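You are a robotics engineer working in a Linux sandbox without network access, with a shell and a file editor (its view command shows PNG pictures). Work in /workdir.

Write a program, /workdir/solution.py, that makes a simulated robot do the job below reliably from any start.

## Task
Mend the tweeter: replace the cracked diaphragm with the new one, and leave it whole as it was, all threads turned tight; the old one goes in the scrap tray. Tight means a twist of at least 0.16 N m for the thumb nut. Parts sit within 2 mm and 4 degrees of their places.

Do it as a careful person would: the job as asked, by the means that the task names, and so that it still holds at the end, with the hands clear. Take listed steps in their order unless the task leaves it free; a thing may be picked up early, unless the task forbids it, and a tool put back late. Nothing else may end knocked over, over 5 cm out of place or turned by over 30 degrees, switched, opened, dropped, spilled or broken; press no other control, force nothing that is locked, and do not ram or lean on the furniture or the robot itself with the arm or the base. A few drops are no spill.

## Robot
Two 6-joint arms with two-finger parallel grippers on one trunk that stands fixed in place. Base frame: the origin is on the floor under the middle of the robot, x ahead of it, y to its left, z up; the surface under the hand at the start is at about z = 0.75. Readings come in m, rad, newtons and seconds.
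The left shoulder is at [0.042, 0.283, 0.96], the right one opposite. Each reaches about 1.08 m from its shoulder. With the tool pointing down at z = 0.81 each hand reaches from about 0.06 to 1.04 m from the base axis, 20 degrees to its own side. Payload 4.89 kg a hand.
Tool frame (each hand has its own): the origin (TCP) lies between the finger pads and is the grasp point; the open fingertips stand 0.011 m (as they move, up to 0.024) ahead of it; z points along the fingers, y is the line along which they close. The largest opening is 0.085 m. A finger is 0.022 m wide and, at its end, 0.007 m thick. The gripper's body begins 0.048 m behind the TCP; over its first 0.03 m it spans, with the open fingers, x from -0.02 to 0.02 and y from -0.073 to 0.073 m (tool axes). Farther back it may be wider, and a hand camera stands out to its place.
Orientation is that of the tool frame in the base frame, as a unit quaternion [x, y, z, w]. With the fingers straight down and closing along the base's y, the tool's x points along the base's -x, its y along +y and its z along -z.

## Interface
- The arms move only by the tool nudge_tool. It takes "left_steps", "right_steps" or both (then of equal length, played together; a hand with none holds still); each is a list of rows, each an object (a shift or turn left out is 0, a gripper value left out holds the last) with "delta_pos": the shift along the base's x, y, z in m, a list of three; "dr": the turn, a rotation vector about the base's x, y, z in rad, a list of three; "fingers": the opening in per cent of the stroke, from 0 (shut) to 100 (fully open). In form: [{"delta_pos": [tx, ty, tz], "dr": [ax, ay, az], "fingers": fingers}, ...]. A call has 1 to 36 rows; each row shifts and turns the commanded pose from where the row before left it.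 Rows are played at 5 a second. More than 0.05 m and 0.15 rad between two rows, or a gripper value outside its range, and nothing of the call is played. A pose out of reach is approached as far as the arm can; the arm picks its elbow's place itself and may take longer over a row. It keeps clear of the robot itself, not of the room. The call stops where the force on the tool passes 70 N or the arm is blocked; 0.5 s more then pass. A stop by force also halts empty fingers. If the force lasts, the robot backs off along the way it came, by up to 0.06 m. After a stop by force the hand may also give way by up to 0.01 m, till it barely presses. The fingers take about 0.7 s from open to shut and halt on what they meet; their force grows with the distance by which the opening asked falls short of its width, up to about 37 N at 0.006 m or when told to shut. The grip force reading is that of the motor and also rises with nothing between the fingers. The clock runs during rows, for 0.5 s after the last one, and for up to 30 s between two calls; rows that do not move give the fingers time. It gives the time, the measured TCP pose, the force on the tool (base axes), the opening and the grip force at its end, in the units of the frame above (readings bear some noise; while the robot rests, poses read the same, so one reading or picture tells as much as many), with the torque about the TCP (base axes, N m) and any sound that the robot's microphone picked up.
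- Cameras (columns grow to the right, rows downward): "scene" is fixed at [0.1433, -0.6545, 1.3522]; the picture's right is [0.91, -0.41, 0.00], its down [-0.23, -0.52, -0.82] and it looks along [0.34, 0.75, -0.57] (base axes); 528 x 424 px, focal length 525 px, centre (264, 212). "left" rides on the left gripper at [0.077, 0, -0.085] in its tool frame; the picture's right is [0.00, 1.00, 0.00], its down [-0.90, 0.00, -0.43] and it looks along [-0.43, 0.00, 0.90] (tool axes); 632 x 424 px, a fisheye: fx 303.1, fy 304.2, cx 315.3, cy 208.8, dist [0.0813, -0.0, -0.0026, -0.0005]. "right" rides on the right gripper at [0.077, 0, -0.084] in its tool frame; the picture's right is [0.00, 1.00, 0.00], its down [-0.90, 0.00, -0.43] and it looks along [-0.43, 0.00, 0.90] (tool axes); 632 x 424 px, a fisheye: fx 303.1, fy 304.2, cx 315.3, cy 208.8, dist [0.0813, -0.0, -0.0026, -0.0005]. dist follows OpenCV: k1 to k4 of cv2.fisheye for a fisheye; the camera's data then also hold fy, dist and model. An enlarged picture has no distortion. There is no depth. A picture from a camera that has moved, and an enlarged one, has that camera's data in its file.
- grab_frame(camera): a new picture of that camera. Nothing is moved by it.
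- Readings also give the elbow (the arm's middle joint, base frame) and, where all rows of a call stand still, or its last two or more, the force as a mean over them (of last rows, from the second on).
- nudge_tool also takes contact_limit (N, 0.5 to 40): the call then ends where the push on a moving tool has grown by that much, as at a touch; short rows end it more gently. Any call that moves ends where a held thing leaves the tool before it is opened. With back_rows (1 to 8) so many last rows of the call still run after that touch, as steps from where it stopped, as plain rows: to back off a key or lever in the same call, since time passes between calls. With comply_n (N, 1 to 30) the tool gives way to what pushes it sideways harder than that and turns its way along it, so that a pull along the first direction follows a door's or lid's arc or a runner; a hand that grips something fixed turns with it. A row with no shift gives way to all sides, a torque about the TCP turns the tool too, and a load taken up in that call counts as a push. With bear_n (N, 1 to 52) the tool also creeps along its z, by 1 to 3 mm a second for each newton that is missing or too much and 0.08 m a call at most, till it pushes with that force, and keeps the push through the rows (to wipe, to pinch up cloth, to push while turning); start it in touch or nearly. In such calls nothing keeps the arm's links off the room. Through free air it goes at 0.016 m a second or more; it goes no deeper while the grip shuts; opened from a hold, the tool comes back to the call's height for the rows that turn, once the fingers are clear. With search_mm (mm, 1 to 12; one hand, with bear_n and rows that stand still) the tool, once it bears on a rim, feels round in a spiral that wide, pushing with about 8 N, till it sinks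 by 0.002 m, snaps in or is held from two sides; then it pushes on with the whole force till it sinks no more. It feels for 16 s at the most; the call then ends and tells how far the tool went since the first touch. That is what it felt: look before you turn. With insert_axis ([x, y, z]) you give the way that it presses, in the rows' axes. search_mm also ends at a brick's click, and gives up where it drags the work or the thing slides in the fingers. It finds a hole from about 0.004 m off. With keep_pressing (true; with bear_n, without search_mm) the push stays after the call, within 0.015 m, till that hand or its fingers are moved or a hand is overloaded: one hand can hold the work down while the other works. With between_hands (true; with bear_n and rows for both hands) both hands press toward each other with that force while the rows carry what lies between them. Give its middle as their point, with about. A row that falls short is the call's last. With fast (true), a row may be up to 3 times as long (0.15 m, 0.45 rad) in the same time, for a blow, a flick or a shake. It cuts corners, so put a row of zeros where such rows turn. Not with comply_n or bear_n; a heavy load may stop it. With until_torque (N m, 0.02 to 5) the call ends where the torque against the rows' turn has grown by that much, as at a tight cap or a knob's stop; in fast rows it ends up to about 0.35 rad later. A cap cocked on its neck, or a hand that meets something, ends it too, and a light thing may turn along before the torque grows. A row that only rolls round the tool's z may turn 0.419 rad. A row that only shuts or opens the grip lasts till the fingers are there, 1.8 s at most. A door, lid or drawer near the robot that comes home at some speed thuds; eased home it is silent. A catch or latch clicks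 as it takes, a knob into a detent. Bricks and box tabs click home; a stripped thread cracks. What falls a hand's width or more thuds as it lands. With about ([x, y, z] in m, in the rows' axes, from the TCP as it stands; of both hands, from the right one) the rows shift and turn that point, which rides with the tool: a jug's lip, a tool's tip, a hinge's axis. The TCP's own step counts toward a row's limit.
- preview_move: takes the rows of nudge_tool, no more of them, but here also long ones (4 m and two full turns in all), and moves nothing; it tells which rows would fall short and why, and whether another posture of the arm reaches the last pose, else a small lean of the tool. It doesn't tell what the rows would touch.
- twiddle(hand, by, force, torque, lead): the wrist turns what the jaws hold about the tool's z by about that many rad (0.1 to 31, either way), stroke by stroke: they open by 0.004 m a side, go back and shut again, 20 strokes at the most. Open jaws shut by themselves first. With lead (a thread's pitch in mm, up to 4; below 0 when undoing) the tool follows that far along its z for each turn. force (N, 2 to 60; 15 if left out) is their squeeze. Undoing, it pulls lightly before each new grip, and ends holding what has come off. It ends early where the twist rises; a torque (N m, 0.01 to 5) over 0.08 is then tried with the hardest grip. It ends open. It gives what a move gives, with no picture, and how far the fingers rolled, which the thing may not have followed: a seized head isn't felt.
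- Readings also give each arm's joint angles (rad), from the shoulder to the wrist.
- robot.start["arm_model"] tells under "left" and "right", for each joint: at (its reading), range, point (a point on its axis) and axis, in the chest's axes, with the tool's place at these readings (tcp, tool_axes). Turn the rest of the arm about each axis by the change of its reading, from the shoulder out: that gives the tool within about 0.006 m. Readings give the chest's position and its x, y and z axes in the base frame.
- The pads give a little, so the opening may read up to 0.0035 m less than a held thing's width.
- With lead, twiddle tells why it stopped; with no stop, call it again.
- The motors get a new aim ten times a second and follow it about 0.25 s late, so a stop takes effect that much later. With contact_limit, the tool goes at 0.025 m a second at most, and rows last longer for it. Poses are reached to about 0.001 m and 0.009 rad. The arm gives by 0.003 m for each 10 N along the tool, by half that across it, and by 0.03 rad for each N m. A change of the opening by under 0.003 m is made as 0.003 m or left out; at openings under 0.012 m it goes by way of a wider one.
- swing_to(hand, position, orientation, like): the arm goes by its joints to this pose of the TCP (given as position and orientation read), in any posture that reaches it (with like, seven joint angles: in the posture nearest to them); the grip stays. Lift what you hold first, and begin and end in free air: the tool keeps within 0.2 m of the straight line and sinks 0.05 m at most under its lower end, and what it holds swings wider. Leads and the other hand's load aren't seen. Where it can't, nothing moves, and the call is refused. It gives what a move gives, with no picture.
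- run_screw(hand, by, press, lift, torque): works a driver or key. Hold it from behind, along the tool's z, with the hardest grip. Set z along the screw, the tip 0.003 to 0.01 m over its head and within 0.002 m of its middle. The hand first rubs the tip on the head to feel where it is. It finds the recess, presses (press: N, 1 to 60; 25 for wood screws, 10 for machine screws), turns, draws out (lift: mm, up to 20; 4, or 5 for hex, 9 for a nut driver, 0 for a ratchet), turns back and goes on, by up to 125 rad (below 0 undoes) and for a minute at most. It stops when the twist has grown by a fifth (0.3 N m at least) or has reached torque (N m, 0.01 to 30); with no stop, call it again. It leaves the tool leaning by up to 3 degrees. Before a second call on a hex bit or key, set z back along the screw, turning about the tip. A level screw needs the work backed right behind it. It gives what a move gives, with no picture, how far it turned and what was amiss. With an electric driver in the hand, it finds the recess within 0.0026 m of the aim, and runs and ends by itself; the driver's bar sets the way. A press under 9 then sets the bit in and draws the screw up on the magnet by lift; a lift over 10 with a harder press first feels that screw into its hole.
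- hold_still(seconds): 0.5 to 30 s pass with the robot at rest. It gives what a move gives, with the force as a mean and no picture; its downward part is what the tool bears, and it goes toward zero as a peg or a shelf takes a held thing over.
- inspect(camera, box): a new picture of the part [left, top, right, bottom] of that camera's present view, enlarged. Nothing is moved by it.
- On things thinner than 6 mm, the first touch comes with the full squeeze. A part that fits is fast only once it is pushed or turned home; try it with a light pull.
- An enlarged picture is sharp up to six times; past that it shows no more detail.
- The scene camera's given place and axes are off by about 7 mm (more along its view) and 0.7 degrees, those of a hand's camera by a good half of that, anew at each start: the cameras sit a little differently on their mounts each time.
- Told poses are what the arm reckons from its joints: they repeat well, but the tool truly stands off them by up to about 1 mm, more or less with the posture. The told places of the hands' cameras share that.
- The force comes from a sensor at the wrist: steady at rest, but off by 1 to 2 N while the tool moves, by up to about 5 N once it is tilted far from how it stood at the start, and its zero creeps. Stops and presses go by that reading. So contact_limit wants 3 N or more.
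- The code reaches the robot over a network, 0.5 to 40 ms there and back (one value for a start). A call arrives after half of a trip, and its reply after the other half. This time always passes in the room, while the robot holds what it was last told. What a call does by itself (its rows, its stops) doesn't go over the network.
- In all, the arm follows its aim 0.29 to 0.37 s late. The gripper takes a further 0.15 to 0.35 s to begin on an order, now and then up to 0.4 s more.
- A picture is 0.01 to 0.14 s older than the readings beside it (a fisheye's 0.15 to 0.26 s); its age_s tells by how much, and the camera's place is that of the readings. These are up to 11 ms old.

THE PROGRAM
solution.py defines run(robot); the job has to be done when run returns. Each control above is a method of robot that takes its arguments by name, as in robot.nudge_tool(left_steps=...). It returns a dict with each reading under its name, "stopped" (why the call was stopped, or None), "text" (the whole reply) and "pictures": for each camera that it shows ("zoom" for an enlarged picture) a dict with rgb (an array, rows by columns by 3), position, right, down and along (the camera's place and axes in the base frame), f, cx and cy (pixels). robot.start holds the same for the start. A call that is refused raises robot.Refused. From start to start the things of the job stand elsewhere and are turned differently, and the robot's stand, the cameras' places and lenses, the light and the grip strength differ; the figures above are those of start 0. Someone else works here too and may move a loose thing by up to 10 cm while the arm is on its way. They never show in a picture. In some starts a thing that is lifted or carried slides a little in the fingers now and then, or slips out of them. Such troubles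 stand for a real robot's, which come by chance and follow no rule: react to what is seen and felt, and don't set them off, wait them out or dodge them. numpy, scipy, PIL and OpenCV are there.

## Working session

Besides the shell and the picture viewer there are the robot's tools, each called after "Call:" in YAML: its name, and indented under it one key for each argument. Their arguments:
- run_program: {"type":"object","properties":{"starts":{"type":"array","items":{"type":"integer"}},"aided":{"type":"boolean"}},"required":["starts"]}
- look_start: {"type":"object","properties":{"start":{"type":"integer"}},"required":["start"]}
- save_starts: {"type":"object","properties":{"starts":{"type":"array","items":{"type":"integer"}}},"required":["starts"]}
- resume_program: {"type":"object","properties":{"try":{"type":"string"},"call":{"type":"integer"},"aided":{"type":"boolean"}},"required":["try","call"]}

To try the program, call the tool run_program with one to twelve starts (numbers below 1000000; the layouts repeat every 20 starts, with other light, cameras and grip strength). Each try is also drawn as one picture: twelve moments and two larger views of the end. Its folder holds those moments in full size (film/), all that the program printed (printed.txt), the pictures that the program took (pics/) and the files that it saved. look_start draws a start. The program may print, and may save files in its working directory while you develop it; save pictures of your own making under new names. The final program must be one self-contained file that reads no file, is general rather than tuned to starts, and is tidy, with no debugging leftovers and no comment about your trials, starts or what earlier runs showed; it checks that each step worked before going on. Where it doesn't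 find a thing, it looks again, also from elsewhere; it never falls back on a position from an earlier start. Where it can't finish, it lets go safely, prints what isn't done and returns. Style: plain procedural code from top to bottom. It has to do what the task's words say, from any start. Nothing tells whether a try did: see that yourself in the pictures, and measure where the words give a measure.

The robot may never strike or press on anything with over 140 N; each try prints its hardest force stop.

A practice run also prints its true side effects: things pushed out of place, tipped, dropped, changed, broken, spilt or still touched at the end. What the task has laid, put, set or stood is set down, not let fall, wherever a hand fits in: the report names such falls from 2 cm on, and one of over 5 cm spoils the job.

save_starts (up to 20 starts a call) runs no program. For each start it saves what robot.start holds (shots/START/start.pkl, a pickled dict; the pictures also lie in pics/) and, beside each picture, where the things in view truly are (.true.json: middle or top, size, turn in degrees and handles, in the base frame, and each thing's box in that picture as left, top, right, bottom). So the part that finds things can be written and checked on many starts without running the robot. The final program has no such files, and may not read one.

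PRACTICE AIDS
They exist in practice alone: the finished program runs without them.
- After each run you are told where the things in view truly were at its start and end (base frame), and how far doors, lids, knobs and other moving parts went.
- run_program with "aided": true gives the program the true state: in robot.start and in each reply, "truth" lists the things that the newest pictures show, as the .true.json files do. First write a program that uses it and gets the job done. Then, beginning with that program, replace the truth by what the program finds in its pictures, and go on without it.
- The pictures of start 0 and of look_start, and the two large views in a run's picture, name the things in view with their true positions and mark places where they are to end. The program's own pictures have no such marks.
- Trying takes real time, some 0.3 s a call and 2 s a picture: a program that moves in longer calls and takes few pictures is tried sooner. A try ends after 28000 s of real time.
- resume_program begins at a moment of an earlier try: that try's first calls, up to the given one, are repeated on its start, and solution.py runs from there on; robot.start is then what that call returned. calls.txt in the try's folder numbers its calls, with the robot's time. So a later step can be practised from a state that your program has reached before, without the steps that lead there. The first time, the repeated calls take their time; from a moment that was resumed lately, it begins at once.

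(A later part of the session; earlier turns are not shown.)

```bash
cd /workdir && wc -l dev/s.py && sed -n 1,470p dev/s.py
```

```text
910 dev/s.py
"""Mend the tweeter: swap its cracked diaphragm for the new one and close it up tight.

The left hand does the work and its camera does the looking. Lengths are in metres and
angles in radians. A pose is six numbers in the base frame: the middle of a part's
underside, and a rotation vector. `job` holds what has been read and found so far.
"""
from itertools import combinations, product
from types import SimpleNamespace

import cv2
import numpy as np
from scipy.optimize import least_squares
from scipy.spatial.transform import Rotation

DOWN = Rotation.from_quat([0, 1, 0, 0])
UP = np.array([0.0, 0.0, 1.0])
MIDDLE = np.zeros(3)
X, Y, Z, ROLL, PITCH, YAW = np.eye(6)
FULL_OPENING = 0.085
FINGER_REACH = 0.0241
WRIST = 2.85
ZOOM_BOX = [165, 70, 465, 370]
VANTAGES = [(0.40, 0.10), (0.40, -0.12), (0.40, 0.34), (0.55, 0.10), (0.28, 0.10)]

# Heights over the mat.
SURVEY = 0.35
HOVER = 0.16
CLEAR = 0.108
STUD_TOP = 0.088
KNOB_TOP = 0.087
THREAD_START = 0.0825
TRAY_RIM = 0.024
TRAY_FLOOR = 0.004

STUDS = [0.037 * np.array([np.cos(a), np.sin(a), 0]) for a in np.radians([0, 120, 240])]
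TWEETER_RADIUS = 0.06
LEAD = 0.001 / (2 * np.pi)
TIGHT = 0.25
TRIES = 6

# width: between the fingers; grasp: the TCP's height over the part's underside; seat: the
# underside's height in the tweeter; miss: how much higher it stops if it misses its seat;
# slack: how much higher it may seem to stop and still be home.
SIZES = {
    "nut": dict(radius=0.0115, width=0.022, grasp=0.0365, seat=0.076, miss=0.0055, slack=0.004),
    "cover": dict(radius=0.05, width=0.0276, grasp=0.0635, seat=0.038, miss=0.0175, slack=0.0025),
    "pad": dict(radius=0.021, width=0.042, grasp=0.028, seat=0.058, miss=0.004, slack=0.0008),
    "ring": dict(radius=0.025, width=0.05, grasp=0.024, seat=0.048, miss=0.004, slack=0.0011),
    "cracked diaphragm": dict(radius=0.025, width=0.05, grasp=0.023, seat=0.038, miss=0.005, slack=0.0016),
    "new diaphragm": dict(radius=0.025, width=0.05, grasp=0.023, seat=0.038, miss=0.005, slack=0.0016),
}

# The circles that show on each thing: radius, height, the arc in view (degrees from the
# side that faces the camera), centre, and the colour that lies inside it.
ALL, NEAR, FAR = (0, 180), (0, 90), (90, 180)
ANY, ORANGE, BRASS = (0.0, 0.0, 0.0), (1.0, -0.3, -0.7), (1.0, 0.3, -1.3)
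RIMS = {
    "nut": [(0.0114, 0.021, ALL, MIDDLE, ANY), (0.0033, 0.021, ALL, MIDDLE, ANY)],
    "held nut": [(0.0112, 0.021, (110, 180), MIDDLE, BRASS), (0.0032, 0.021, ALL, MIDDLE, ANY),
                 (0.00705, 0.0, (0, 48), MIDDLE, BRASS)],
    "cover": [(0.0495, 0.038, ALL, MIDDLE, ANY)] + [(0.0037, 0.038, ALL, at, ANY) for at in STUDS],
    "pad": [(0.0207, 0.0127, FAR, MIDDLE, ANY), (0.0209, 0.0005, NEAR, MIDDLE, ANY)],
    "seated pad": [(0.0207, 0.0125, FAR, MIDDLE, ANY), (0.0207, 0.004, NEAR, MIDDLE, ANY)],
    "ring": [(0.0249, 0.014, FAR, MIDDLE, ANY), (0.0214, 0.014, NEAR, MIDDLE, ANY),
             (0.025, 0.0, NEAR, MIDDLE, ANY)],
    "cracked diaphragm": [(0.0237, 0.0107, ALL, MIDDLE, ORANGE)],
    "new diaphragm": [(0.0237, 0.0107, ALL, MIDDLE, ORANGE)],
    "magnet": [(0.0502, 0.038, ALL, MIDDLE, ANY)],
    "stud": [(0.0027, STUD_TOP, FAR, MIDDLE, ANY)],
}
# Upright cylinders: radius, lower and upper height, centre.
POSTS = {
    "magnet": [(0.003, 0.042, 0.087, at) for at in STUDS],
    "stud": [(0.0031, 0.077, 0.087, MIDDLE)],
}
# Circles of known colour: radius, height, range of hue, range of saturation.
COLOURS = {
    "nut": [(0.0075, 0.021, (20, 70), (0.3, 1))],
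    "held nut": [(0.0075, 0.021, (20, 70), (0.3, 1))],
    "cover": [(0.024, 0.038, (-180, 180), (0, 0.45))],
    "pad": [(0.012, 0.013, (25, 90), (0.1, 0.65))],
    "seated pad": [(0.012, 0.013, (25, 90), (0.1, 0.65))],
    "ring": [(0.0232, 0.014, (-25, 14), (0.45, 1))],
    "cracked diaphragm": [(0.0225, 0.0107, (0, 40), (0.45, 1)), (0.007, 0.016, (10, 55), (0.42, 1))],
    "new diaphragm": [(0.0225, 0.0107, (0, 40), (0.45, 1)), (0.007, 0.016, (-180, 180), (0, 0.38))],
    "magnet": [(0.045, 0.038, (-180, 180), (0, 0.35))],
    "stud": [],
}


class Trouble(Exception):
    """A step did not work."""


# ---------------------------------------------------------------- pictures

def camera(picture, mount):
    """The camera's place and axes, corrected by the error of its mount."""
    axes = np.array([picture["right"], picture["down"], picture["along"]]).T
    return picture["position"] + axes @ mount[:3], axes @ Rotation.from_rotvec(mount[3:]).as_matrix()


def project(picture, mount, points):
    eye, axes = camera(picture, mount)
    x, y, z = np.moveaxis((points - eye) @ axes, -1, 0)
    if picture.get("model") == "fisheye":
        off_axis = np.hypot(x, y) + 1e-9
        angle = np.minimum(np.arctan2(off_axis, z), 1.5)
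        scale = angle * np.polyval([*picture["dist"][::-1], 1], angle ** 2) / off_axis
    else:
        scale = 1 / np.maximum(z, 1e-3)
    return np.stack([picture["cx"] + picture["f"] * scale * x,
                     picture["cy"] + picture.get("fy", picture["f"]) * scale * y], -1)


def sample(picture, pixels):
    pixels = pixels.astype(np.float32)
    return cv2.remap(picture["rgb"].astype(np.float32), pixels[..., 0], pixels[..., 1], cv2.INTER_LINEAR)


def plan_view(picture, mount, centre, cells, cell):
    """The level plane through centre as seen from straight above, and each cell's place."""
    steps = np.arange(-cells, cells + 1) * cell
    points = centre + np.stack(np.meshgrid(steps, steps, [0.0], indexing="ij"), -1)[:, :, 0]
    return sample(picture, project(picture, mount, points)), points


def hue_and_saturation(rgb):
    hsv = cv2.cvtColor(rgb.astype(np.float32) / 255, cv2.COLOR_RGB2HSV)
    return (hsv[..., 0] + 180) % 360 - 180, hsv[..., 1]


def green(view):
    hue, saturation = hue_and_saturation(cv2.GaussianBlur(view, (0, 0), 1))
    return cv2.morphologyEx(((hue > 65) & (saturation > 0.1)).astype(np.uint8), cv2.MORPH_CLOSE, np.ones((3, 3)))


def red(view):
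    hue, saturation = hue_and_saturation(view)
    return ((hue > -25) & (hue < 14) & (saturation > 0.4)).astype(np.uint8)


def patches(mask, points):
    """The outlines of a mask's solid patches, in the base's x and y."""
    mask = cv2.morphologyEx(mask, cv2.MORPH_OPEN, np.ones((7, 7)))
    contours = cv2.findContours(mask, cv2.RETR_EXTERNAL, cv2.CHAIN_APPROX_NONE)[0]
    return [points[contour[:, 0, 1], contour[:, 0, 0], :2].astype(np.float32) for contour in contours]


def placed(pose, points):
    return pose[:3] + points @ Rotation.from_rotvec(pose[3:]).as_matrix().T


def apart(a, b):
    return np.linalg.norm(np.subtract(a[:2], b[:2]))


def spokes(count):
    angles = np.linspace(0, 2 * np.pi, count, endpoint=False)
    return np.stack([np.cos(angles), np.sin(angles), 0 * angles], -1)


def circle_scores(picture, mount, centre, span, radius, cell):
    """For each point within span of centre: how well a level circle round it follows edges."""
    margin = int(radius / cell) + 3
    view, points = plan_view(picture, mount, centre, int(span / cell) + margin, cell)
    dx, dy = np.gradient(cv2.GaussianBlur(np.sqrt(view + 4), (0, 0), 0.8), axis=(0, 1))
    contrast = (dx * dx + dy * dy).sum(axis=2) + 0.03
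    i, j = np.mgrid[-margin:margin + 1, -margin:margin + 1]
    circle = np.maximum(0, 1 - np.abs(np.hypot(i, j) - radius / cell) / 1.5)
    circle = circle / circle.sum() * np.exp(2j * np.arctan2(j, i))
    scores = (cv2.filter2D((dx * dx - dy * dy).sum(axis=2) / contrast, -1, circle.real.copy())
              + cv2.filter2D(2 * (dx * dy).sum(axis=2) / contrast, -1, circle.imag.copy()))
    return scores[margin:-margin, margin:-margin], points[margin:-margin, margin:-margin]


def colours(picture, mount, kind, pose):
    seen = []
    for radius, height, _, _ in COLOURS[kind]:
        rgb = sample(picture, project(picture, mount, placed(pose, radius * spokes(36) + height * UP))[None])
        seen.append([value.item() for value in hue_and_saturation(np.median(rgb, axis=1)[None])])
    return seen


def colours_match(picture, mount, kind, pose):
    return all(hues[0] <= hue <= hues[1] and saturations[0] <= saturation <= saturations[1]
               for (hue, saturation), (_, _, hues, saturations) in zip(colours(picture, mount, kind, pose), COLOURS[kind]))


def outline(kind, pose, eye):
    """Points on a thing's visible edges, in its own axes, with their directions and tints."""
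    eye = Rotation.from_rotvec(pose[3:]).inv().apply(eye - pose[:3])
    points, tangents, tints = [], [], []
    for radius, height, arc, at, tint in RIMS[kind]:
        out = spokes(int(np.clip(radius * 5000, 24, 240)))
        facing = np.degrees(np.arccos(np.clip((out @ (eye - at) - radius) / apart(eye, at), -1, 1)))
        out = out[(facing >= arc[0]) & (facing <= arc[1])]
        points += list(at + height * UP + radius * out)
        tangents += list(np.cross(UP, out))
        tints += [tint] * len(out)
    for radius, low, high, at in POSTS.get(kind, []):
        across = np.cross(UP, eye - at)
        for sign in (1, -1):
            for height in np.arange(low, high, 0.0012):
                points.append(at + height * UP + sign * radius * across / np.linalg.norm(across))
                tangents.append(sign * UP)
                tints.append(ANY)
    return np.array(points), np.array(tangents), np.array(tints)


def edges(picture, mount, kind, pose, reach):
    """Look across the expected outline for the edge nearby: points, pixels, normals, found."""
    eye = camera(picture, mount)[0]
    points, tangents, tints = outline(kind, pose, eye)
    pixels = project(picture, mount, placed(pose, points))
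    along = project(picture, mount, placed(pose, points + 1e-4 * tangents)) - pixels
    normals = along[:, ::-1] * [-1, 1] / (np.linalg.norm(along, axis=1)[:, None] + 1e-12)
    scale = np.sqrt(np.maximum(0.0003 * picture["f"] / np.linalg.norm(pose[:3] - eye), 0.01))
    scale = max(scale, scale ** 2)
    offsets = np.linspace(-reach, reach, 6 * reach + 1) * scale
    profiles = sample(picture, pixels[:, None] + normals[:, None] * offsets[None, :, None])
    slopes = -np.gradient(cv2.GaussianBlur(np.sqrt(profiles + 4), (0, 1), 1.5), axis=1)
    strength = np.where(tints.any(axis=1)[:, None], np.einsum("ijk,ik->ij", slopes, tints), np.linalg.norm(slopes, axis=2))
    best = strength.argmax(axis=1)
    seen = (best > 1) & (best < len(offsets) - 2) & (strength.max(axis=1) > 0.04)
    return points, pixels + normals * offsets[best][:, None], normals / scale, seen


def fit(pictures, mount, kind, pose, free):
    """Move the pose in the free directions onto the edges; gives the share that agree, too."""
    free = np.array(free)
    for reach in (8, 5, 4):
        marks = [edges(picture, mount, kind, pose, reach) for picture in pictures]
        if any(seen.sum() < 12 for _, _, _, seen in marks):
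            return 0.0, pose

        def misfit(change):
            return np.concatenate([
                np.sum((project(picture, mount, placed(pose + change @ free, points)) - pixels) * normals, axis=1)[seen]
                for picture, (points, pixels, normals, seen) in zip(pictures, marks)])

        result = least_squares(misfit, np.zeros(len(free)), loss="cauchy", x_scale="jac", ftol=1e-4, max_nfev=15)
        pose = pose + result.x @ free
    return np.sum(np.abs(result.fun) < 1.3) / sum(len(seen) for _, _, _, seen in marks), pose


def hole_angle(picture, mount, pose):
    """The cover's turn, by its three holes: of the three answers, the one nearest the pose's."""
    radius, height = RIMS["cover"][1][:2]
    scores, _ = circle_scores(picture, mount, pose[:3] + height * UP, 0.04, radius, 0.0005)
    cells = np.round(np.linalg.norm(STUDS[0]) * spokes(360)[:, :2] / 0.0005).astype(int) + len(scores) // 2
    degrees = scores[cells[:, 0], cells[:, 1]].reshape(3, 120).sum(axis=0).argmax()
    return pose[5] + (np.radians(degrees) - pose[5] + np.pi / 3) % (2 * np.pi / 3) - np.pi / 3


def sightings(pictures, mount, kind, guess, span, free=()):
    """The qualities and poses of things of this kind within span of the guess, best first."""
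    picture = pictures[0]
    radius, height = RIMS[kind][0][:2]
    cell = 0.001 if span > 0.03 else 0.0004
    scores, points = circle_scores(picture, mount, guess[:3] + height * UP, span, radius, cell)
    peaks = (scores == cv2.dilate(scores, np.ones((7, 7)))) & (scores > 0.15)
    found = []
    for point in points[peaks][np.argsort(-scores[peaks])][:30]:
        pose = np.r_[point - height * UP, guess[3:]]
        if len(found) >= 6 or not colours_match(picture, mount, kind, pose):
            continue
        if kind == "cover":
            pose[5] = hole_angle(picture, mount, pose)
        turns = [YAW] if kind in ("cover", "magnet") else []
        quality, pose = fit(pictures, mount, kind, pose, [X, Y, *turns, *free])
        if quality > 0.42 and colours_match(picture, mount, kind, pose):
            found.append((quality, pose))
    found.sort(key=lambda sighting: -sighting[0])
    return [(quality, pose) for n, (quality, pose) in enumerate(found)
            if all(apart(pose, other) > radius for _, other in found[:n])]


# ---------------------------------------------------------------- the arm

def tcp(job, hand="left"):
    return np.array(job.now[hand + "_position"])


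def attitude(job, hand="left"):
    return Rotation.from_quat(job.now[hand + "_orientation"])


def heading(job):
    x, y, _ = attitude(job).apply([0, 1, 0])
    return np.arctan2(-x, y)


def wrist(job):
    return job.now["left_joint angles"][6]


def upright(yaw=0.0, lean=0.0):
    """The hand pointing down, turned by yaw; a lean takes the wrist away from the camera's side."""
    return Rotation.from_euler("yz", [lean, yaw]) * DOWN


def close_look(job):
    return job.robot.inspect(camera="left", box=ZOOM_BOX)["pictures"]["zoom"]


def wide_look(job):
    return job.robot.grab_frame(camera="left")["pictures"]["left"]


def play(job, rows, hand="left", **limits):
    """Play the rows, check that a carried part is still there, and tell what stopped them."""
    for first in range(0, len(rows), 36):
        job.now = job.robot.nudge_tool(**{hand + "_steps": rows[first:first + 36]}, **limits)
        if job.held and job.now["left_finger_gap"] < job.held.width - 0.0025:
            job.held.pose, job.held = np.r_[tcp(job)[:2], job.floor, 0, 0, 0], None
            raise Trouble("it slipped out of the fingers")
        if job.now["stopped"]:
            break
    return job.now["stopped"]


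def shares(total, count):
    return np.diff(np.outer(np.linspace(0, 1, count + 1), total).round(4), axis=0).round(4).tolist()


def set_fingers(job, opening):
    play(job, [{"fingers": 100 * min(opening / FULL_OPENING, 1)}])


def shift(job, by, turn=(0, 0, 0), step=0.04, rest=0, hand="left", **limits):
    count = int(max(1, np.ceil(np.linalg.norm(by) / step), np.ceil(np.linalg.norm(turn) / 0.14)))
    rows = [{"delta_pos": a, "dr": b} for a, b in zip(shares(by, count), shares(turn, count))]
    return play(job, rows + [{"delta_pos": [0, 0, 0]}] * rest, hand, **limits)


def move(job, to, facing, hand="left", **options):
    turn = (facing * attitude(job, hand).inv()).as_rotvec()
    if shift(job, to - tcp(job, hand), turn, hand=hand, **options):
        raise Trouble("the arm was stopped on its way")


def feel_to(job, height, step, limit):
    """Go straight up or down to this height; tells whether a touch ended it."""
    return shift(job, (height - tcp(job)[2]) * UP, step=step, contact_limit=limit)


def rise(job, height=HOVER):
    if tcp(job)[2] < job.floor + height - 0.003:
        shift(job, (job.floor + height - tcp(job)[2]) * UP, step=0.025)


def roll(job, angle, step=0.41, **limits):
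    return play(job, [{"dr": share} for share in shares(angle * UP, int(abs(angle) / step) + 1)], **limits)


def travel(job, point, height, yaw=0.0, lean=0.0, rest=2):
    """Go up, across and down, to stand over the point at this height over the mat."""
    rise(job, height)
    angle = (wrist(job) + yaw - heading(job) + np.pi) % (2 * np.pi) - np.pi - wrist(job)
    if abs(angle) > 0.1:
        roll(job, angle)
    if tcp(job)[2] > job.floor + height + 0.003:
        move(job, np.r_[point[:2], tcp(job)[2]], upright(yaw, lean))
    move(job, np.r_[point[:2], job.floor + height], upright(yaw, lean), rest=rest)


def align(job, point, tolerance=0.0004):
    """Nudge the TCP over the point; the joints move in small steps, so it may take a few."""
    for attempt in range(7):
        error = np.r_[point[:2] - tcp(job)[:2], 0]
        if np.linalg.norm(error) < tolerance + 0.00005 * attempt:
            break
        shift(job, error * (1 if np.linalg.norm(error) > 0.0015 else 0.6))


def reachable(job, point, facing=DOWN):
    x, y, z = (point - tcp(job)).tolist()
    turn = (facing * attitude(job).inv()).as_rotvec().tolist()
    reply = job.robot.preview_move(left_steps=[{"delta_pos": [x, y, 0], "dr": turn}, {"delta_pos": [0, 0, z]}])
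    return not reply.get("left hand would fall short", "").startswith("row")


def squeeze(job, part):
    set_fingers(job, part.width - 0.004)
    if abs(job.now["left_finger_gap"] - part.width) > 0.0025:
        release(job, part)
        raise Trouble("the fingers did not close on it")


def release(job, part):
    job.held = None
    set_fingers(job, part.width + 0.011)


# ---------------------------------------------------------------- finding things

def seat(job, part):
    return np.r_[placed(job.tweeter, part.at + part.seat * UP), job.tweeter[3:]]


def on_tweeter(job, pose):
    return pose[2] > job.floor + 0.025 and apart(pose, job.tweeter) < TWEETER_RADIUS


def on_stud(job, pose):
    return on_tweeter(job, pose) and any(apart(pose, placed(job.tweeter, at)) < 0.005 for at in STUDS)


def in_tray(job, pose):
    return cv2.pointPolygonTest(cv2.convexHull(job.tray_rim), pose[:2].tolist(), True) > 0.02


def nut_triangle(job, picture, span, free=()):
    """The tweeter's pose, if the picture shows three nuts spaced like its studs."""
    guess = np.r_[tcp(job)[:2], job.floor + SIZES["nut"]["seat"], 0, 0, 0]
    nuts = [pose[:2] for _, pose in sightings([picture], job.mount, "nut", guess, span, free)]
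    for trio in combinations(nuts, 3):
        if all(abs(apart(a, b) - apart(*STUDS[:2])) < 0.006 for a, b in combinations(trio, 2)):
            centre = np.mean(trio, axis=0)
            return np.r_[centre, job.floor, 0, 0, np.angle(np.sum(((trio - centre) @ [1, 1j]) ** 3)) / 3]
    return None


def find_tweeter(job):
    for vantage in VANTAGES:
        travel(job, vantage, SURVEY)
        rough = nut_triangle(job, wide_look(job), 0.3)
        if rough is not None:
            travel(job, rough, HOVER)
            job.tweeter = nut_triangle(job, close_look(job), 0.07, [Z])
            if job.tweeter is not None:
                return
    raise Trouble("the tweeter was not found")


def feel_height(job):
    """Touch the cover's knob with shut fingers: all heights are reckoned from it."""
    travel(job, job.tweeter, HOVER, rest=0)
    set_fingers(job, 0)
    expected = job.floor + KNOB_TOP + FINGER_REACH
    if not feel_to(job, expected + 0.012, 0.003, 4) and not feel_to(job, expected - 0.02, 0.001, 4):
        raise Trouble("the cover's knob was not felt")
    job.floor = job.tweeter[2] = tcp(job)[2] - FINGER_REACH - KNOB_TOP
    rise(job)
    set_fingers(job, FULL_OPENING)


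def calibrate(job):
    """Find how the camera sits on its mount, from four views of the three nuts."""
    pictures = []
    for height, yaw in ((0.2, 0), (0.15, 1.57), (0.15, -1.57), (0.15, 0)):
        travel(job, job.tweeter, height, yaw)
        pictures.append(close_look(job))
    top = RIMS["nut"][0][1] * UP
    nuts = np.array(STUDS) + SIZES["nut"]["seat"] * UP
    for _ in range(2):
        marks = [(picture, nut + top, project(picture, job.mount, pose[:3] + top))
                 for picture in pictures for nut in nuts for _, pose in
                 sightings([picture], job.mount, "nut", np.r_[placed(job.tweeter, nut), 0, 0, 0], 0.02, [Z])[:1]]
        if len(marks) < 9:
            raise Trouble("the nuts were not seen well enough to calibrate the camera")

        def misfit(unknowns):
            mount, tweeter = unknowns[:6], job.tweeter + unknowns[6:] @ [X, Y, YAW]
            errors = [project(picture, mount, placed(tweeter, point)) - pixel for picture, point, pixel in marks]
            return np.r_[np.ravel(errors), mount[:3] / 0.02, mount[3:] / 0.04]

        result = least_squares(misfit, np.r_[job.mount, 0, 0, 0], loss="soft_l1", x_scale=0.001)
        job.mount, job.tweeter = result.x[:6], job.tweeter + result.x[6:] @ [X, Y, YAW]
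```

```bash
cd /workdir && sed -n '470,$p' dev/s.py
```

```text
        job.mount, job.tweeter = result.x[:6], job.tweeter + result.x[6:] @ [X, Y, YAW]
    if np.median(np.abs(result.fun)) > 1:
        raise Trouble("the camera's views do not agree")


def find_mat(job):
    for height in (SURVEY, SURVEY - 0.08):
        travel(job, job.tweeter, height)
        view, points = plan_view(wide_look(job), job.mount, job.tweeter[:3], 200, 0.002)
        large = [patch for patch in patches(green(view), points) if cv2.contourArea(patch) > 0.008]
        if large:
            job.mat = cv2.convexHull(np.vstack(large))
            return
    raise Trouble("the mat was not found")


def find_tray(job):
    for vantage, height in [(tcp(job), tcp(job)[2] - job.floor)] + [(vantage, SURVEY) for vantage in VANTAGES[:3]]:
        travel(job, vantage, height)
        view, points = plan_view(wide_look(job), job.mount, np.r_[vantage[:2], job.floor + TRAY_RIM], 200, 0.002)
        for patch in patches(red(view), points):
            centre, sides, _ = cv2.minAreaRect(patch)
            if 0.09 < min(sides) and max(sides) < 0.135 and cv2.contourArea(patch) > 0.7 * np.prod(sides):
                job.tray, job.tray_rim = np.r_[centre, job.floor + TRAY_FLOOR], patch
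                return
    raise Trouble("the scrap tray was not found")


def looks_like(job, kind, pose):
    """The ring hides the lower edge of a pad that sits in it."""
    return "seated pad" if kind == "pad" and on_tweeter(job, pose) else kind


def look_from_above(job, kind, guess, span):
    """The exact place of a thing whose height and rough place are known."""
    for offset, height in (((0, 0), HOVER), ((-0.02, 0.015), HOVER + 0.02), ((0.01, -0.02), HOVER + 0.04)):
        travel(job, guess[:2] + offset, height)
        for _, pose in sightings([close_look(job)], job.mount, looks_like(job, kind, guess), guess, span):
            return pose
    raise Trouble(f"the {kind} is not where it was")


def look_from_both_sides(job, kind, guess, span, heights):
    """Sightings that include a thing's height and lean, starting from each of these heights."""
    pictures = []
    for side in (-0.035, 0.035):
        travel(job, guess[:2] + [0, side], HOVER + 0.01)
        pictures.append(close_look(job))
    found = []
    for height in heights:
        start = np.r_[guess[:2], job.floor + height, 0, 0, guess[5]]
        free = [Z] if kind == "nut" else [Z, ROLL, PITCH]
        found += sightings(pictures, job.mount, looks_like(job, kind, start), start, span, free)
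    return sorted(found, key=lambda sighting: -sighting[0])


def unclaimed(job, part, pose):
    """Whether no other part is known to lie there."""
    return all(apart(other.pose, pose) > 0.01 or abs(other.pose[2] - pose[2]) > 0.006
               for other in job.parts if other is not part and other.pose is not None)


def search(job, part):
    """Find a part that may be anywhere on the tweeter or on the mat."""
    last = job.tweeter if part.pose is None else part.pose
    for vantage, height in [(last, HOVER + 0.05)] + [(job.tweeter[:2] + [0, y], 0.27) for y in (0.12, -0.12, 0)]:
        travel(job, vantage, height)
        guess = np.r_[vantage[:2], job.floor, 0, 0, 0]
        places = [(pose, 0.015, [0]) for _, pose in sightings([wide_look(job)], job.mount, part.kind, guess, 0.35)
                  if cv2.pointPolygonTest(job.mat, pose[:2].tolist(), True) > -0.03 and unclaimed(job, part, pose)]
        tweeter = [(job.tweeter, 0.05, np.arange(0.038, 0.09, 0.0095))]
        for place in tweeter + places if on_tweeter(job, last) else places + tweeter:
            for quality, pose in look_from_both_sides(job, part.kind, *place):
                if quality > 0.5 and unclaimed(job, part, pose):
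                    flat = abs(pose[2] - job.floor) < 0.002
                    part.pose = np.r_[pose[:2], job.floor, 0, 0, pose[5]] if flat else pose
                    return
    raise Trouble(f"the {part.kind} was not found")


def free_spot(job, part):
    """A place where the mat has room for the part and the fingers; nuts keep to the tray's side."""
    aim = (job.tweeter[:3] + job.tray) / 2 if part.kind == "nut" else job.tweeter[:3]
    things = [(job.tweeter, TWEETER_RADIUS + 0.01)]
    things += [(other.pose, other.radius) for other in job.parts if other is not part]
    for side, gap in ((0, 0.03), (0, 0.02), (0.12, 0.015), (-0.12, 0.015)):
        travel(job, job.tweeter[:2] + [0, side], HOVER + 0.06)
        view, points = plan_view(wide_look(job), job.mount, job.tweeter[:3], 170, 0.002)
        size = [2 * int((part.radius + room) / 0.002) + 1 for room in (gap, gap / 2)]
        free = cv2.erode(green(view), cv2.getStructuringElement(cv2.MORPH_ELLIPSE, size), borderValue=0) > 0
        for at, radius in things:
            free &= np.linalg.norm(points[..., :2] - at[:2], axis=2) > radius + part.radius + gap
        while free.any():
            spot = points[free][np.linalg.norm(points[free] - aim, axis=1).argmin()]
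            if reachable(job, spot + [0.01 - gap, 0, part.grasp]):
                return spot
            free &= np.linalg.norm(points - spot, axis=2) > 0.015
    raise Trouble("there is no free place on the mat")


def in_hand(job):
    """The pose of the held part. A nut is too small to tell its depth, which is left as known."""
    kind = "held nut" if job.held.kind == "nut" else job.held.kind
    guess = np.r_[tcp(job) + attitude(job).apply(job.grip), 0, 0, heading(job) + job.twist]
    lean = np.r_[0, 0, 0, attitude(job).apply([0, 1, 0])]
    for _, pose in sightings([close_look(job)], job.mount, kind, guess, 0.012, [lean] if kind == "held nut" else [lean, Z]):
        job.grip = attitude(job).inv().apply(pose[:3] - tcp(job))
        job.twist = pose[5] - heading(job)
        return pose
    raise Trouble("it is not seen between the fingers")


# ---------------------------------------------------------------- handling

def finger_places(part, yaw):
    out = (part.width / 2 + 0.01) * np.array([-np.sin(yaw), np.cos(yaw)])
    return [part.pose[:2] + out, part.pose[:2] - out]


def grasp_yaw(job, part):
    """The turn of the hand that leaves the fingers room on both sides of the part."""
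    if part.kind == "cover":
        return part.pose[5]
    if on_tweeter(job, part.pose) and (part.kind != "nut" or on_stud(job, part.pose)):
        return job.tweeter[5]
    things = [(point, 0) for point in job.snags + list(job.tray_rim[::4])]
    things += [(other.pose, other.radius) for other in job.parts
               if other is not part and abs(other.pose[2] - part.pose[2]) < 0.015]
    if not on_tweeter(job, part.pose):
        things.append((job.tweeter, TWEETER_RADIUS + 0.02))

    def merit(yaw):
        room = min(apart(finger, at) - radius for finger in finger_places(part, yaw) for at, radius in things)
        return min(room, 0.016) - 0.001 * abs(yaw)

    return max(np.linspace(-1.5, 1.5, 13), key=merit)


def plan_grasp(job, part):
    """The TCP's place, the hand's turn and its lean. Close to the trunk the hand has to lean."""
    for yaw, lean in product((grasp_yaw(job, part), 0.0), (0.0, 0.15, 0.28, 0.4)):
        point = part.pose[:3] + part.grasp * UP + lean * np.array([0.022 * np.cos(yaw), 0.022 * np.sin(yaw), 0.008])
        if reachable(job, point - [0.003, 0, 0.003], upright(yaw, lean)):
            return point, yaw, lean
    raise Trouble("it lies out of reach")


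def reach_for(job, part):
    """Look at the part once more and bring the open fingers down round it."""
    part.pose = look_from_above(job, part.kind, part.pose, 0.012)
    point, yaw, job.lean = plan_grasp(job, part)
    release(job, part)
    travel(job, point, HOVER, yaw, job.lean, rest=0)
    threaded = part.kind == "nut" and on_stud(job, part.pose)
    if threaded:
        roll(job, -WRIST - wrist(job))
    if feel_to(job, point[2], 0.005, 5):
        job.snags += finger_places(part, yaw)
        raise Trouble("the fingers met something on the way down")
    align(job, point, 0.0004 if on_tweeter(job, part.pose) else 0.0007)
    return threaded


def held_by_thread(job):
    """Try a light pull on the gripped nut, and go back if it holds."""
    height = tcp(job)[2]
    holds = shift(job, 0.008 * UP, step=0.001, contact_limit=5)
    if holds:
        shift(job, (height - tcp(job)[2]) * UP)
    return holds


def unscrew(job, nut):
    """Undo the nut stroke by stroke; it ends in the fingers, just over its stud."""
    for _ in range(10):
        squeeze(job, nut)
        roll(job, WRIST - wrist(job))
        nut.pose[2] += 2 * WRIST * LEAD
        if nut.pose[2] > job.floor + THREAD_START - 0.0007 and not held_by_thread(job):
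            return
        release(job, nut)
        roll(job, -WRIST - wrist(job))
        shift(job, (nut.pose[2] + nut.grasp - tcp(job)[2]) * UP)
    raise Trouble("it does not come off its stud")


def fetch(job, part):
    """Take hold of the part and lift it clear of the tweeter."""
    if reach_for(job, part):
        unscrew(job, part)
        job.grip = part.grasp * UP
    else:
        squeeze(job, part)
        job.grip = attitude(job).inv().apply(part.pose[:3] - tcp(job))
    job.held, job.twist = part, part.pose[5] - heading(job)
    height = tcp(job)[2]
    if on_tweeter(job, part.pose) and feel_to(job, job.floor + CLEAR + part.grasp, 0.005, 12):
        feel_to(job, height, 0.002, 15)
        release(job, part)
        raise Trouble("it is stuck")


def carry(job, point, yaw=0.0):
    travel(job, point, CLEAR + job.grip[2], yaw, job.lean, rest=0)


def hold_over(job, target, level=True):
    """Look at the held part and hold it over the target; gives the TCP's goal."""
    shift(job, np.zeros(3), rest=1)
    pose = in_hand(job)
    turn = np.r_[-pose[3:5], 0] if level and np.linalg.norm(pose[3:5]) > 0.035 else np.zeros(3)
    if job.held.kind == "cover":
        turn[2] = (target[5] - pose[5] + np.pi / 3) % (2 * np.pi / 3) - np.pi / 3
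    offset = Rotation.from_rotvec(turn).apply(tcp(job) - pose[:3])
    shift(job, np.r_[target[:2], pose[2]] + offset - tcp(job), turn)
    return target[:3] + offset


def set_down(job, spot):
    """Lower the held part until it stands on the spot, and let go."""
    part = job.held
    target = np.r_[spot, job.tweeter[3:]]
    carry(job, target, target[5] if part.kind == "cover" else 0.0)
    shift(job, (spot[2] + 0.05 + job.grip[2] - tcp(job)[2]) * UP)
    goal = hold_over(job, target)
    if feel_to(job, goal[2] + 0.008, 0.005, 4) or not feel_to(job, goal[2] - 0.006, 0.001, 3):
        raise Trouble("it did not land where it should")
    part.pose = target
    release(job, part)
    rise(job)


def insert(job, target):
    """Lower the held part into its place, tapping round about until it sinks, and let go."""
    part = job.held
    carry(job, target, target[5] - job.twist if part.kind == "cover" else job.tweeter[5])
    goal = hold_over(job, target)
    if feel_to(job, goal[2] + part.miss + 0.007, 0.004, 4):
        raise Trouble("it met something on the way down")
    for offsets in ([MIDDLE], [MIDDLE], 0.0009 * spokes(4), 0.0017 * spokes(6)):
        # Between the studs the hand has no room to lean; there the seat levels the part.
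        goal = hold_over(job, target, level=part.kind in ("nut", "cover"))
        for offset in offsets:
            align(job, goal + offset)
            if not feel_to(job, goal[2] - 0.006, 0.001, 4):
                raise Trouble("it did not land where it should")
            if tcp(job)[2] < goal[2] + part.slack:
                part.pose = target
                return release(job, part)
            if part.kind == "nut":
                job.grip[2] = tcp(job)[2] - job.floor - STUD_TOP
            shift(job, 0.004 * UP, step=0.003)
    raise Trouble("it does not go into its place")


def grip_anew(job, nut):
    """Open, wind the wrist back, follow the nut down and shut again."""
    release(job, nut)
    roll(job, WRIST - wrist(job))
    shift(job, (nut.pose[2] + nut.grasp - tcp(job)[2]) * UP)
    squeeze(job, nut)


def turn_down(job, nut, step):
    """One stroke of the wrist; tells whether a rising twist ended it."""
    start = wrist(job)
    stopped = roll(job, -WRIST - start, step, until_torque=0.1)
    nut.pose[2] -= (start - wrist(job)) * LEAD
    return stopped


def run_down(job, nut):
    """Turn a nut that sits on the start of its thread until it meets the cover."""
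    move(job, nut.pose[:3] + nut.grasp * UP, upright(heading(job)))
    roll(job, WRIST - wrist(job))
    align(job, nut.pose)
    squeeze(job, nut)
    shift(job, -0.001 * UP)
    turn_down(job, nut, 0.41)
    if not held_by_thread(job):
        job.held, job.grip = nut, nut.grasp * UP
        raise Trouble("it did not catch the thread")
    for _ in range(10):
        grip_anew(job, nut)
        near = nut.pose[2] < job.floor + nut.seat + 0.0023
        if turn_down(job, nut, 0.16 if near else 0.41):
            if near:
                return
            raise Trouble("it jams on its thread")
    raise Trouble("it does not run down")


def tighten(job, nut):
    """Turn on in small steps, with the hardest grip, until the wrist at rest reads it tight."""
    release(job, nut)
    roll(job, max(0.0, -wrist(job)))
    slack = job.now["left_wrist_torque"][2]
    squeeze(job, nut)
    set_fingers(job, 0)
    for _ in range(40):
        roll(job, -0.04)
        if job.now["left_wrist_torque"][2] - slack > TIGHT:
            release(job, nut)
            return rise(job)
    raise Trouble("it does not get tight")


def check_seated(job, part):
    """See that the part sits in its place, at its height and level."""
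    target = seat(job, part)
    for _, pose in look_from_both_sides(job, part.kind, target, 0.005, [part.seat])[:1]:
        level = part.kind == "pad" or np.linalg.norm(pose[3:5]) < 0.085
        if level and apart(pose, target) < 0.0035 and abs(pose[2] - target[2]) < 0.0025:
            return
    raise Trouble("it is not seen sitting in its place")


# ---------------------------------------------------------------- the job

def get_ready(job, spare):
    for hand in ("left", "right"):
        shift(job, max(0.0, job.floor + SURVEY - tcp(job, hand)[2]) * UP, hand=hand)
    move(job, np.array([0.42, -0.48, job.floor + SURVEY]), DOWN, hand="right")
    find_tweeter(job)
    feel_height(job)
    calibrate(job)
    for part in job.parts:
        part.pose = None if part is spare else seat(job, part)
    find_mat(job)
    find_tray(job)
    search(job, spare)


def take_off(job, part):
    if on_tweeter(job, part.pose):
        spot = free_spot(job, part)
        fetch(job, part)
        set_down(job, spot)


def scrap(job, part):
    if not in_tray(job, part.pose):
        fetch(job, part)
        carry(job, job.tray)
        find_tray(job)
        set_down(job, job.tray)
    part.pose = look_from_above(job, part.kind, part.pose, 0.025)
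    find_tray(job)
    if not in_tray(job, part.pose):
        raise Trouble("it is not seen lying in the tray")


def put_on(job, part):
    if not on_tweeter(job, part.pose):
        job.tweeter = look_from_above(job, "magnet", job.tweeter, 0.02)
    fetch(job, part)
    insert(job, seat(job, part))
    check_seated(job, part)


def screw_on(job, nut):
    stud = np.r_[seat(job, nut)[:2], job.floor, 0, 0, 0]
    if not on_tweeter(job, nut.pose):
        stud = look_from_above(job, "stud", stud, 0.004)
    fetch(job, nut)
    insert(job, stud + THREAD_START * Z)
    run_down(job, nut)
    tighten(job, nut)
    nut.pose[2] = job.floor + nut.seat
    check_seated(job, nut)


def go_over(job, nut):
    reach_for(job, nut)
    tighten(job, nut)


def withdraw(job):
    """Bring the hand up and clear, and set down what it holds."""
    if not job.held:
        set_fingers(job, job.now["left_finger_gap"] + 0.008)
    if tcp(job)[2] < job.floor + HOVER:
        feel_to(job, job.floor + HOVER, 0.005, 15)
    if job.held:
        set_down(job, free_spot(job, job.held))


def persist(job, what, step, part):
    """Do a step; after any trouble clear the hand, find the part again and start over."""
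    for attempt in range(TRIES):
        try:
            if attempt:
                withdraw(job)
            if attempt and step is not get_ready:
                search(job, part)
            return step(job, part)
        except Trouble as why:
            print(f"{what}: {why}")
    raise Trouble(f"could not {what}")


def let_go(job):
    """Leave the work with nothing in the hand and the hand clear."""
    for _ in range(3):
        try:
            return withdraw(job)
        except Trouble as why:
            print(f"let go: {why}")
    part, job.held = job.held, None
    if part:
        feel_to(job, job.floor + part.grasp - 0.005, 0.003, 4)
        release(job, part)
    rise(job)


def run(robot):
    nuts = [SimpleNamespace(kind="nut", at=at, pose=None, **SIZES["nut"]) for at in STUDS]
    cover, pad, ring, cracked, spare = others = [
        SimpleNamespace(kind=kind, at=MIDDLE, pose=None, **SIZES[kind])
        for kind in ("cover", "pad", "ring", "cracked diaphragm", "new diaphragm")]
    job = SimpleNamespace(robot=robot, now=robot.start, mount=np.zeros(6), floor=0.76,
                          parts=nuts + others, held=None, snags=[])

    steps = [("find the things", get_ready, spare)]
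    steps += [(f"undo nut {n}", take_off, nut) for n, nut in enumerate(nuts, 1)]
    steps += [(f"take off the {part.kind}", take_off, part) for part in (cover, pad, ring)]
    steps += [("scrap the cracked diaphragm", scrap, cracked)]
    steps += [(f"fit the {part.kind}", put_on, part) for part in (spare, ring, pad, cover)]
    steps += [(f"screw on nut {n}", screw_on, nut) for n, nut in enumerate(nuts, 1)]
    steps += [(f"make sure that nut {n} is tight", go_over, nut) for n, nut in enumerate(nuts, 1)]
    steps += [("make sure that the cracked diaphragm is in the tray", scrap, cracked)]
    try:
        while steps:
            persist(job, *steps[0])
            steps.pop(0)
    except (Trouble, robot.Refused) as why:
        let_go(job)
        print(f"Stopped: {why}. Not done: " + "; ".join(what for what, _, _ in steps))
        return
    rise(job, SURVEY)
    print("The tweeter is mended.")
```

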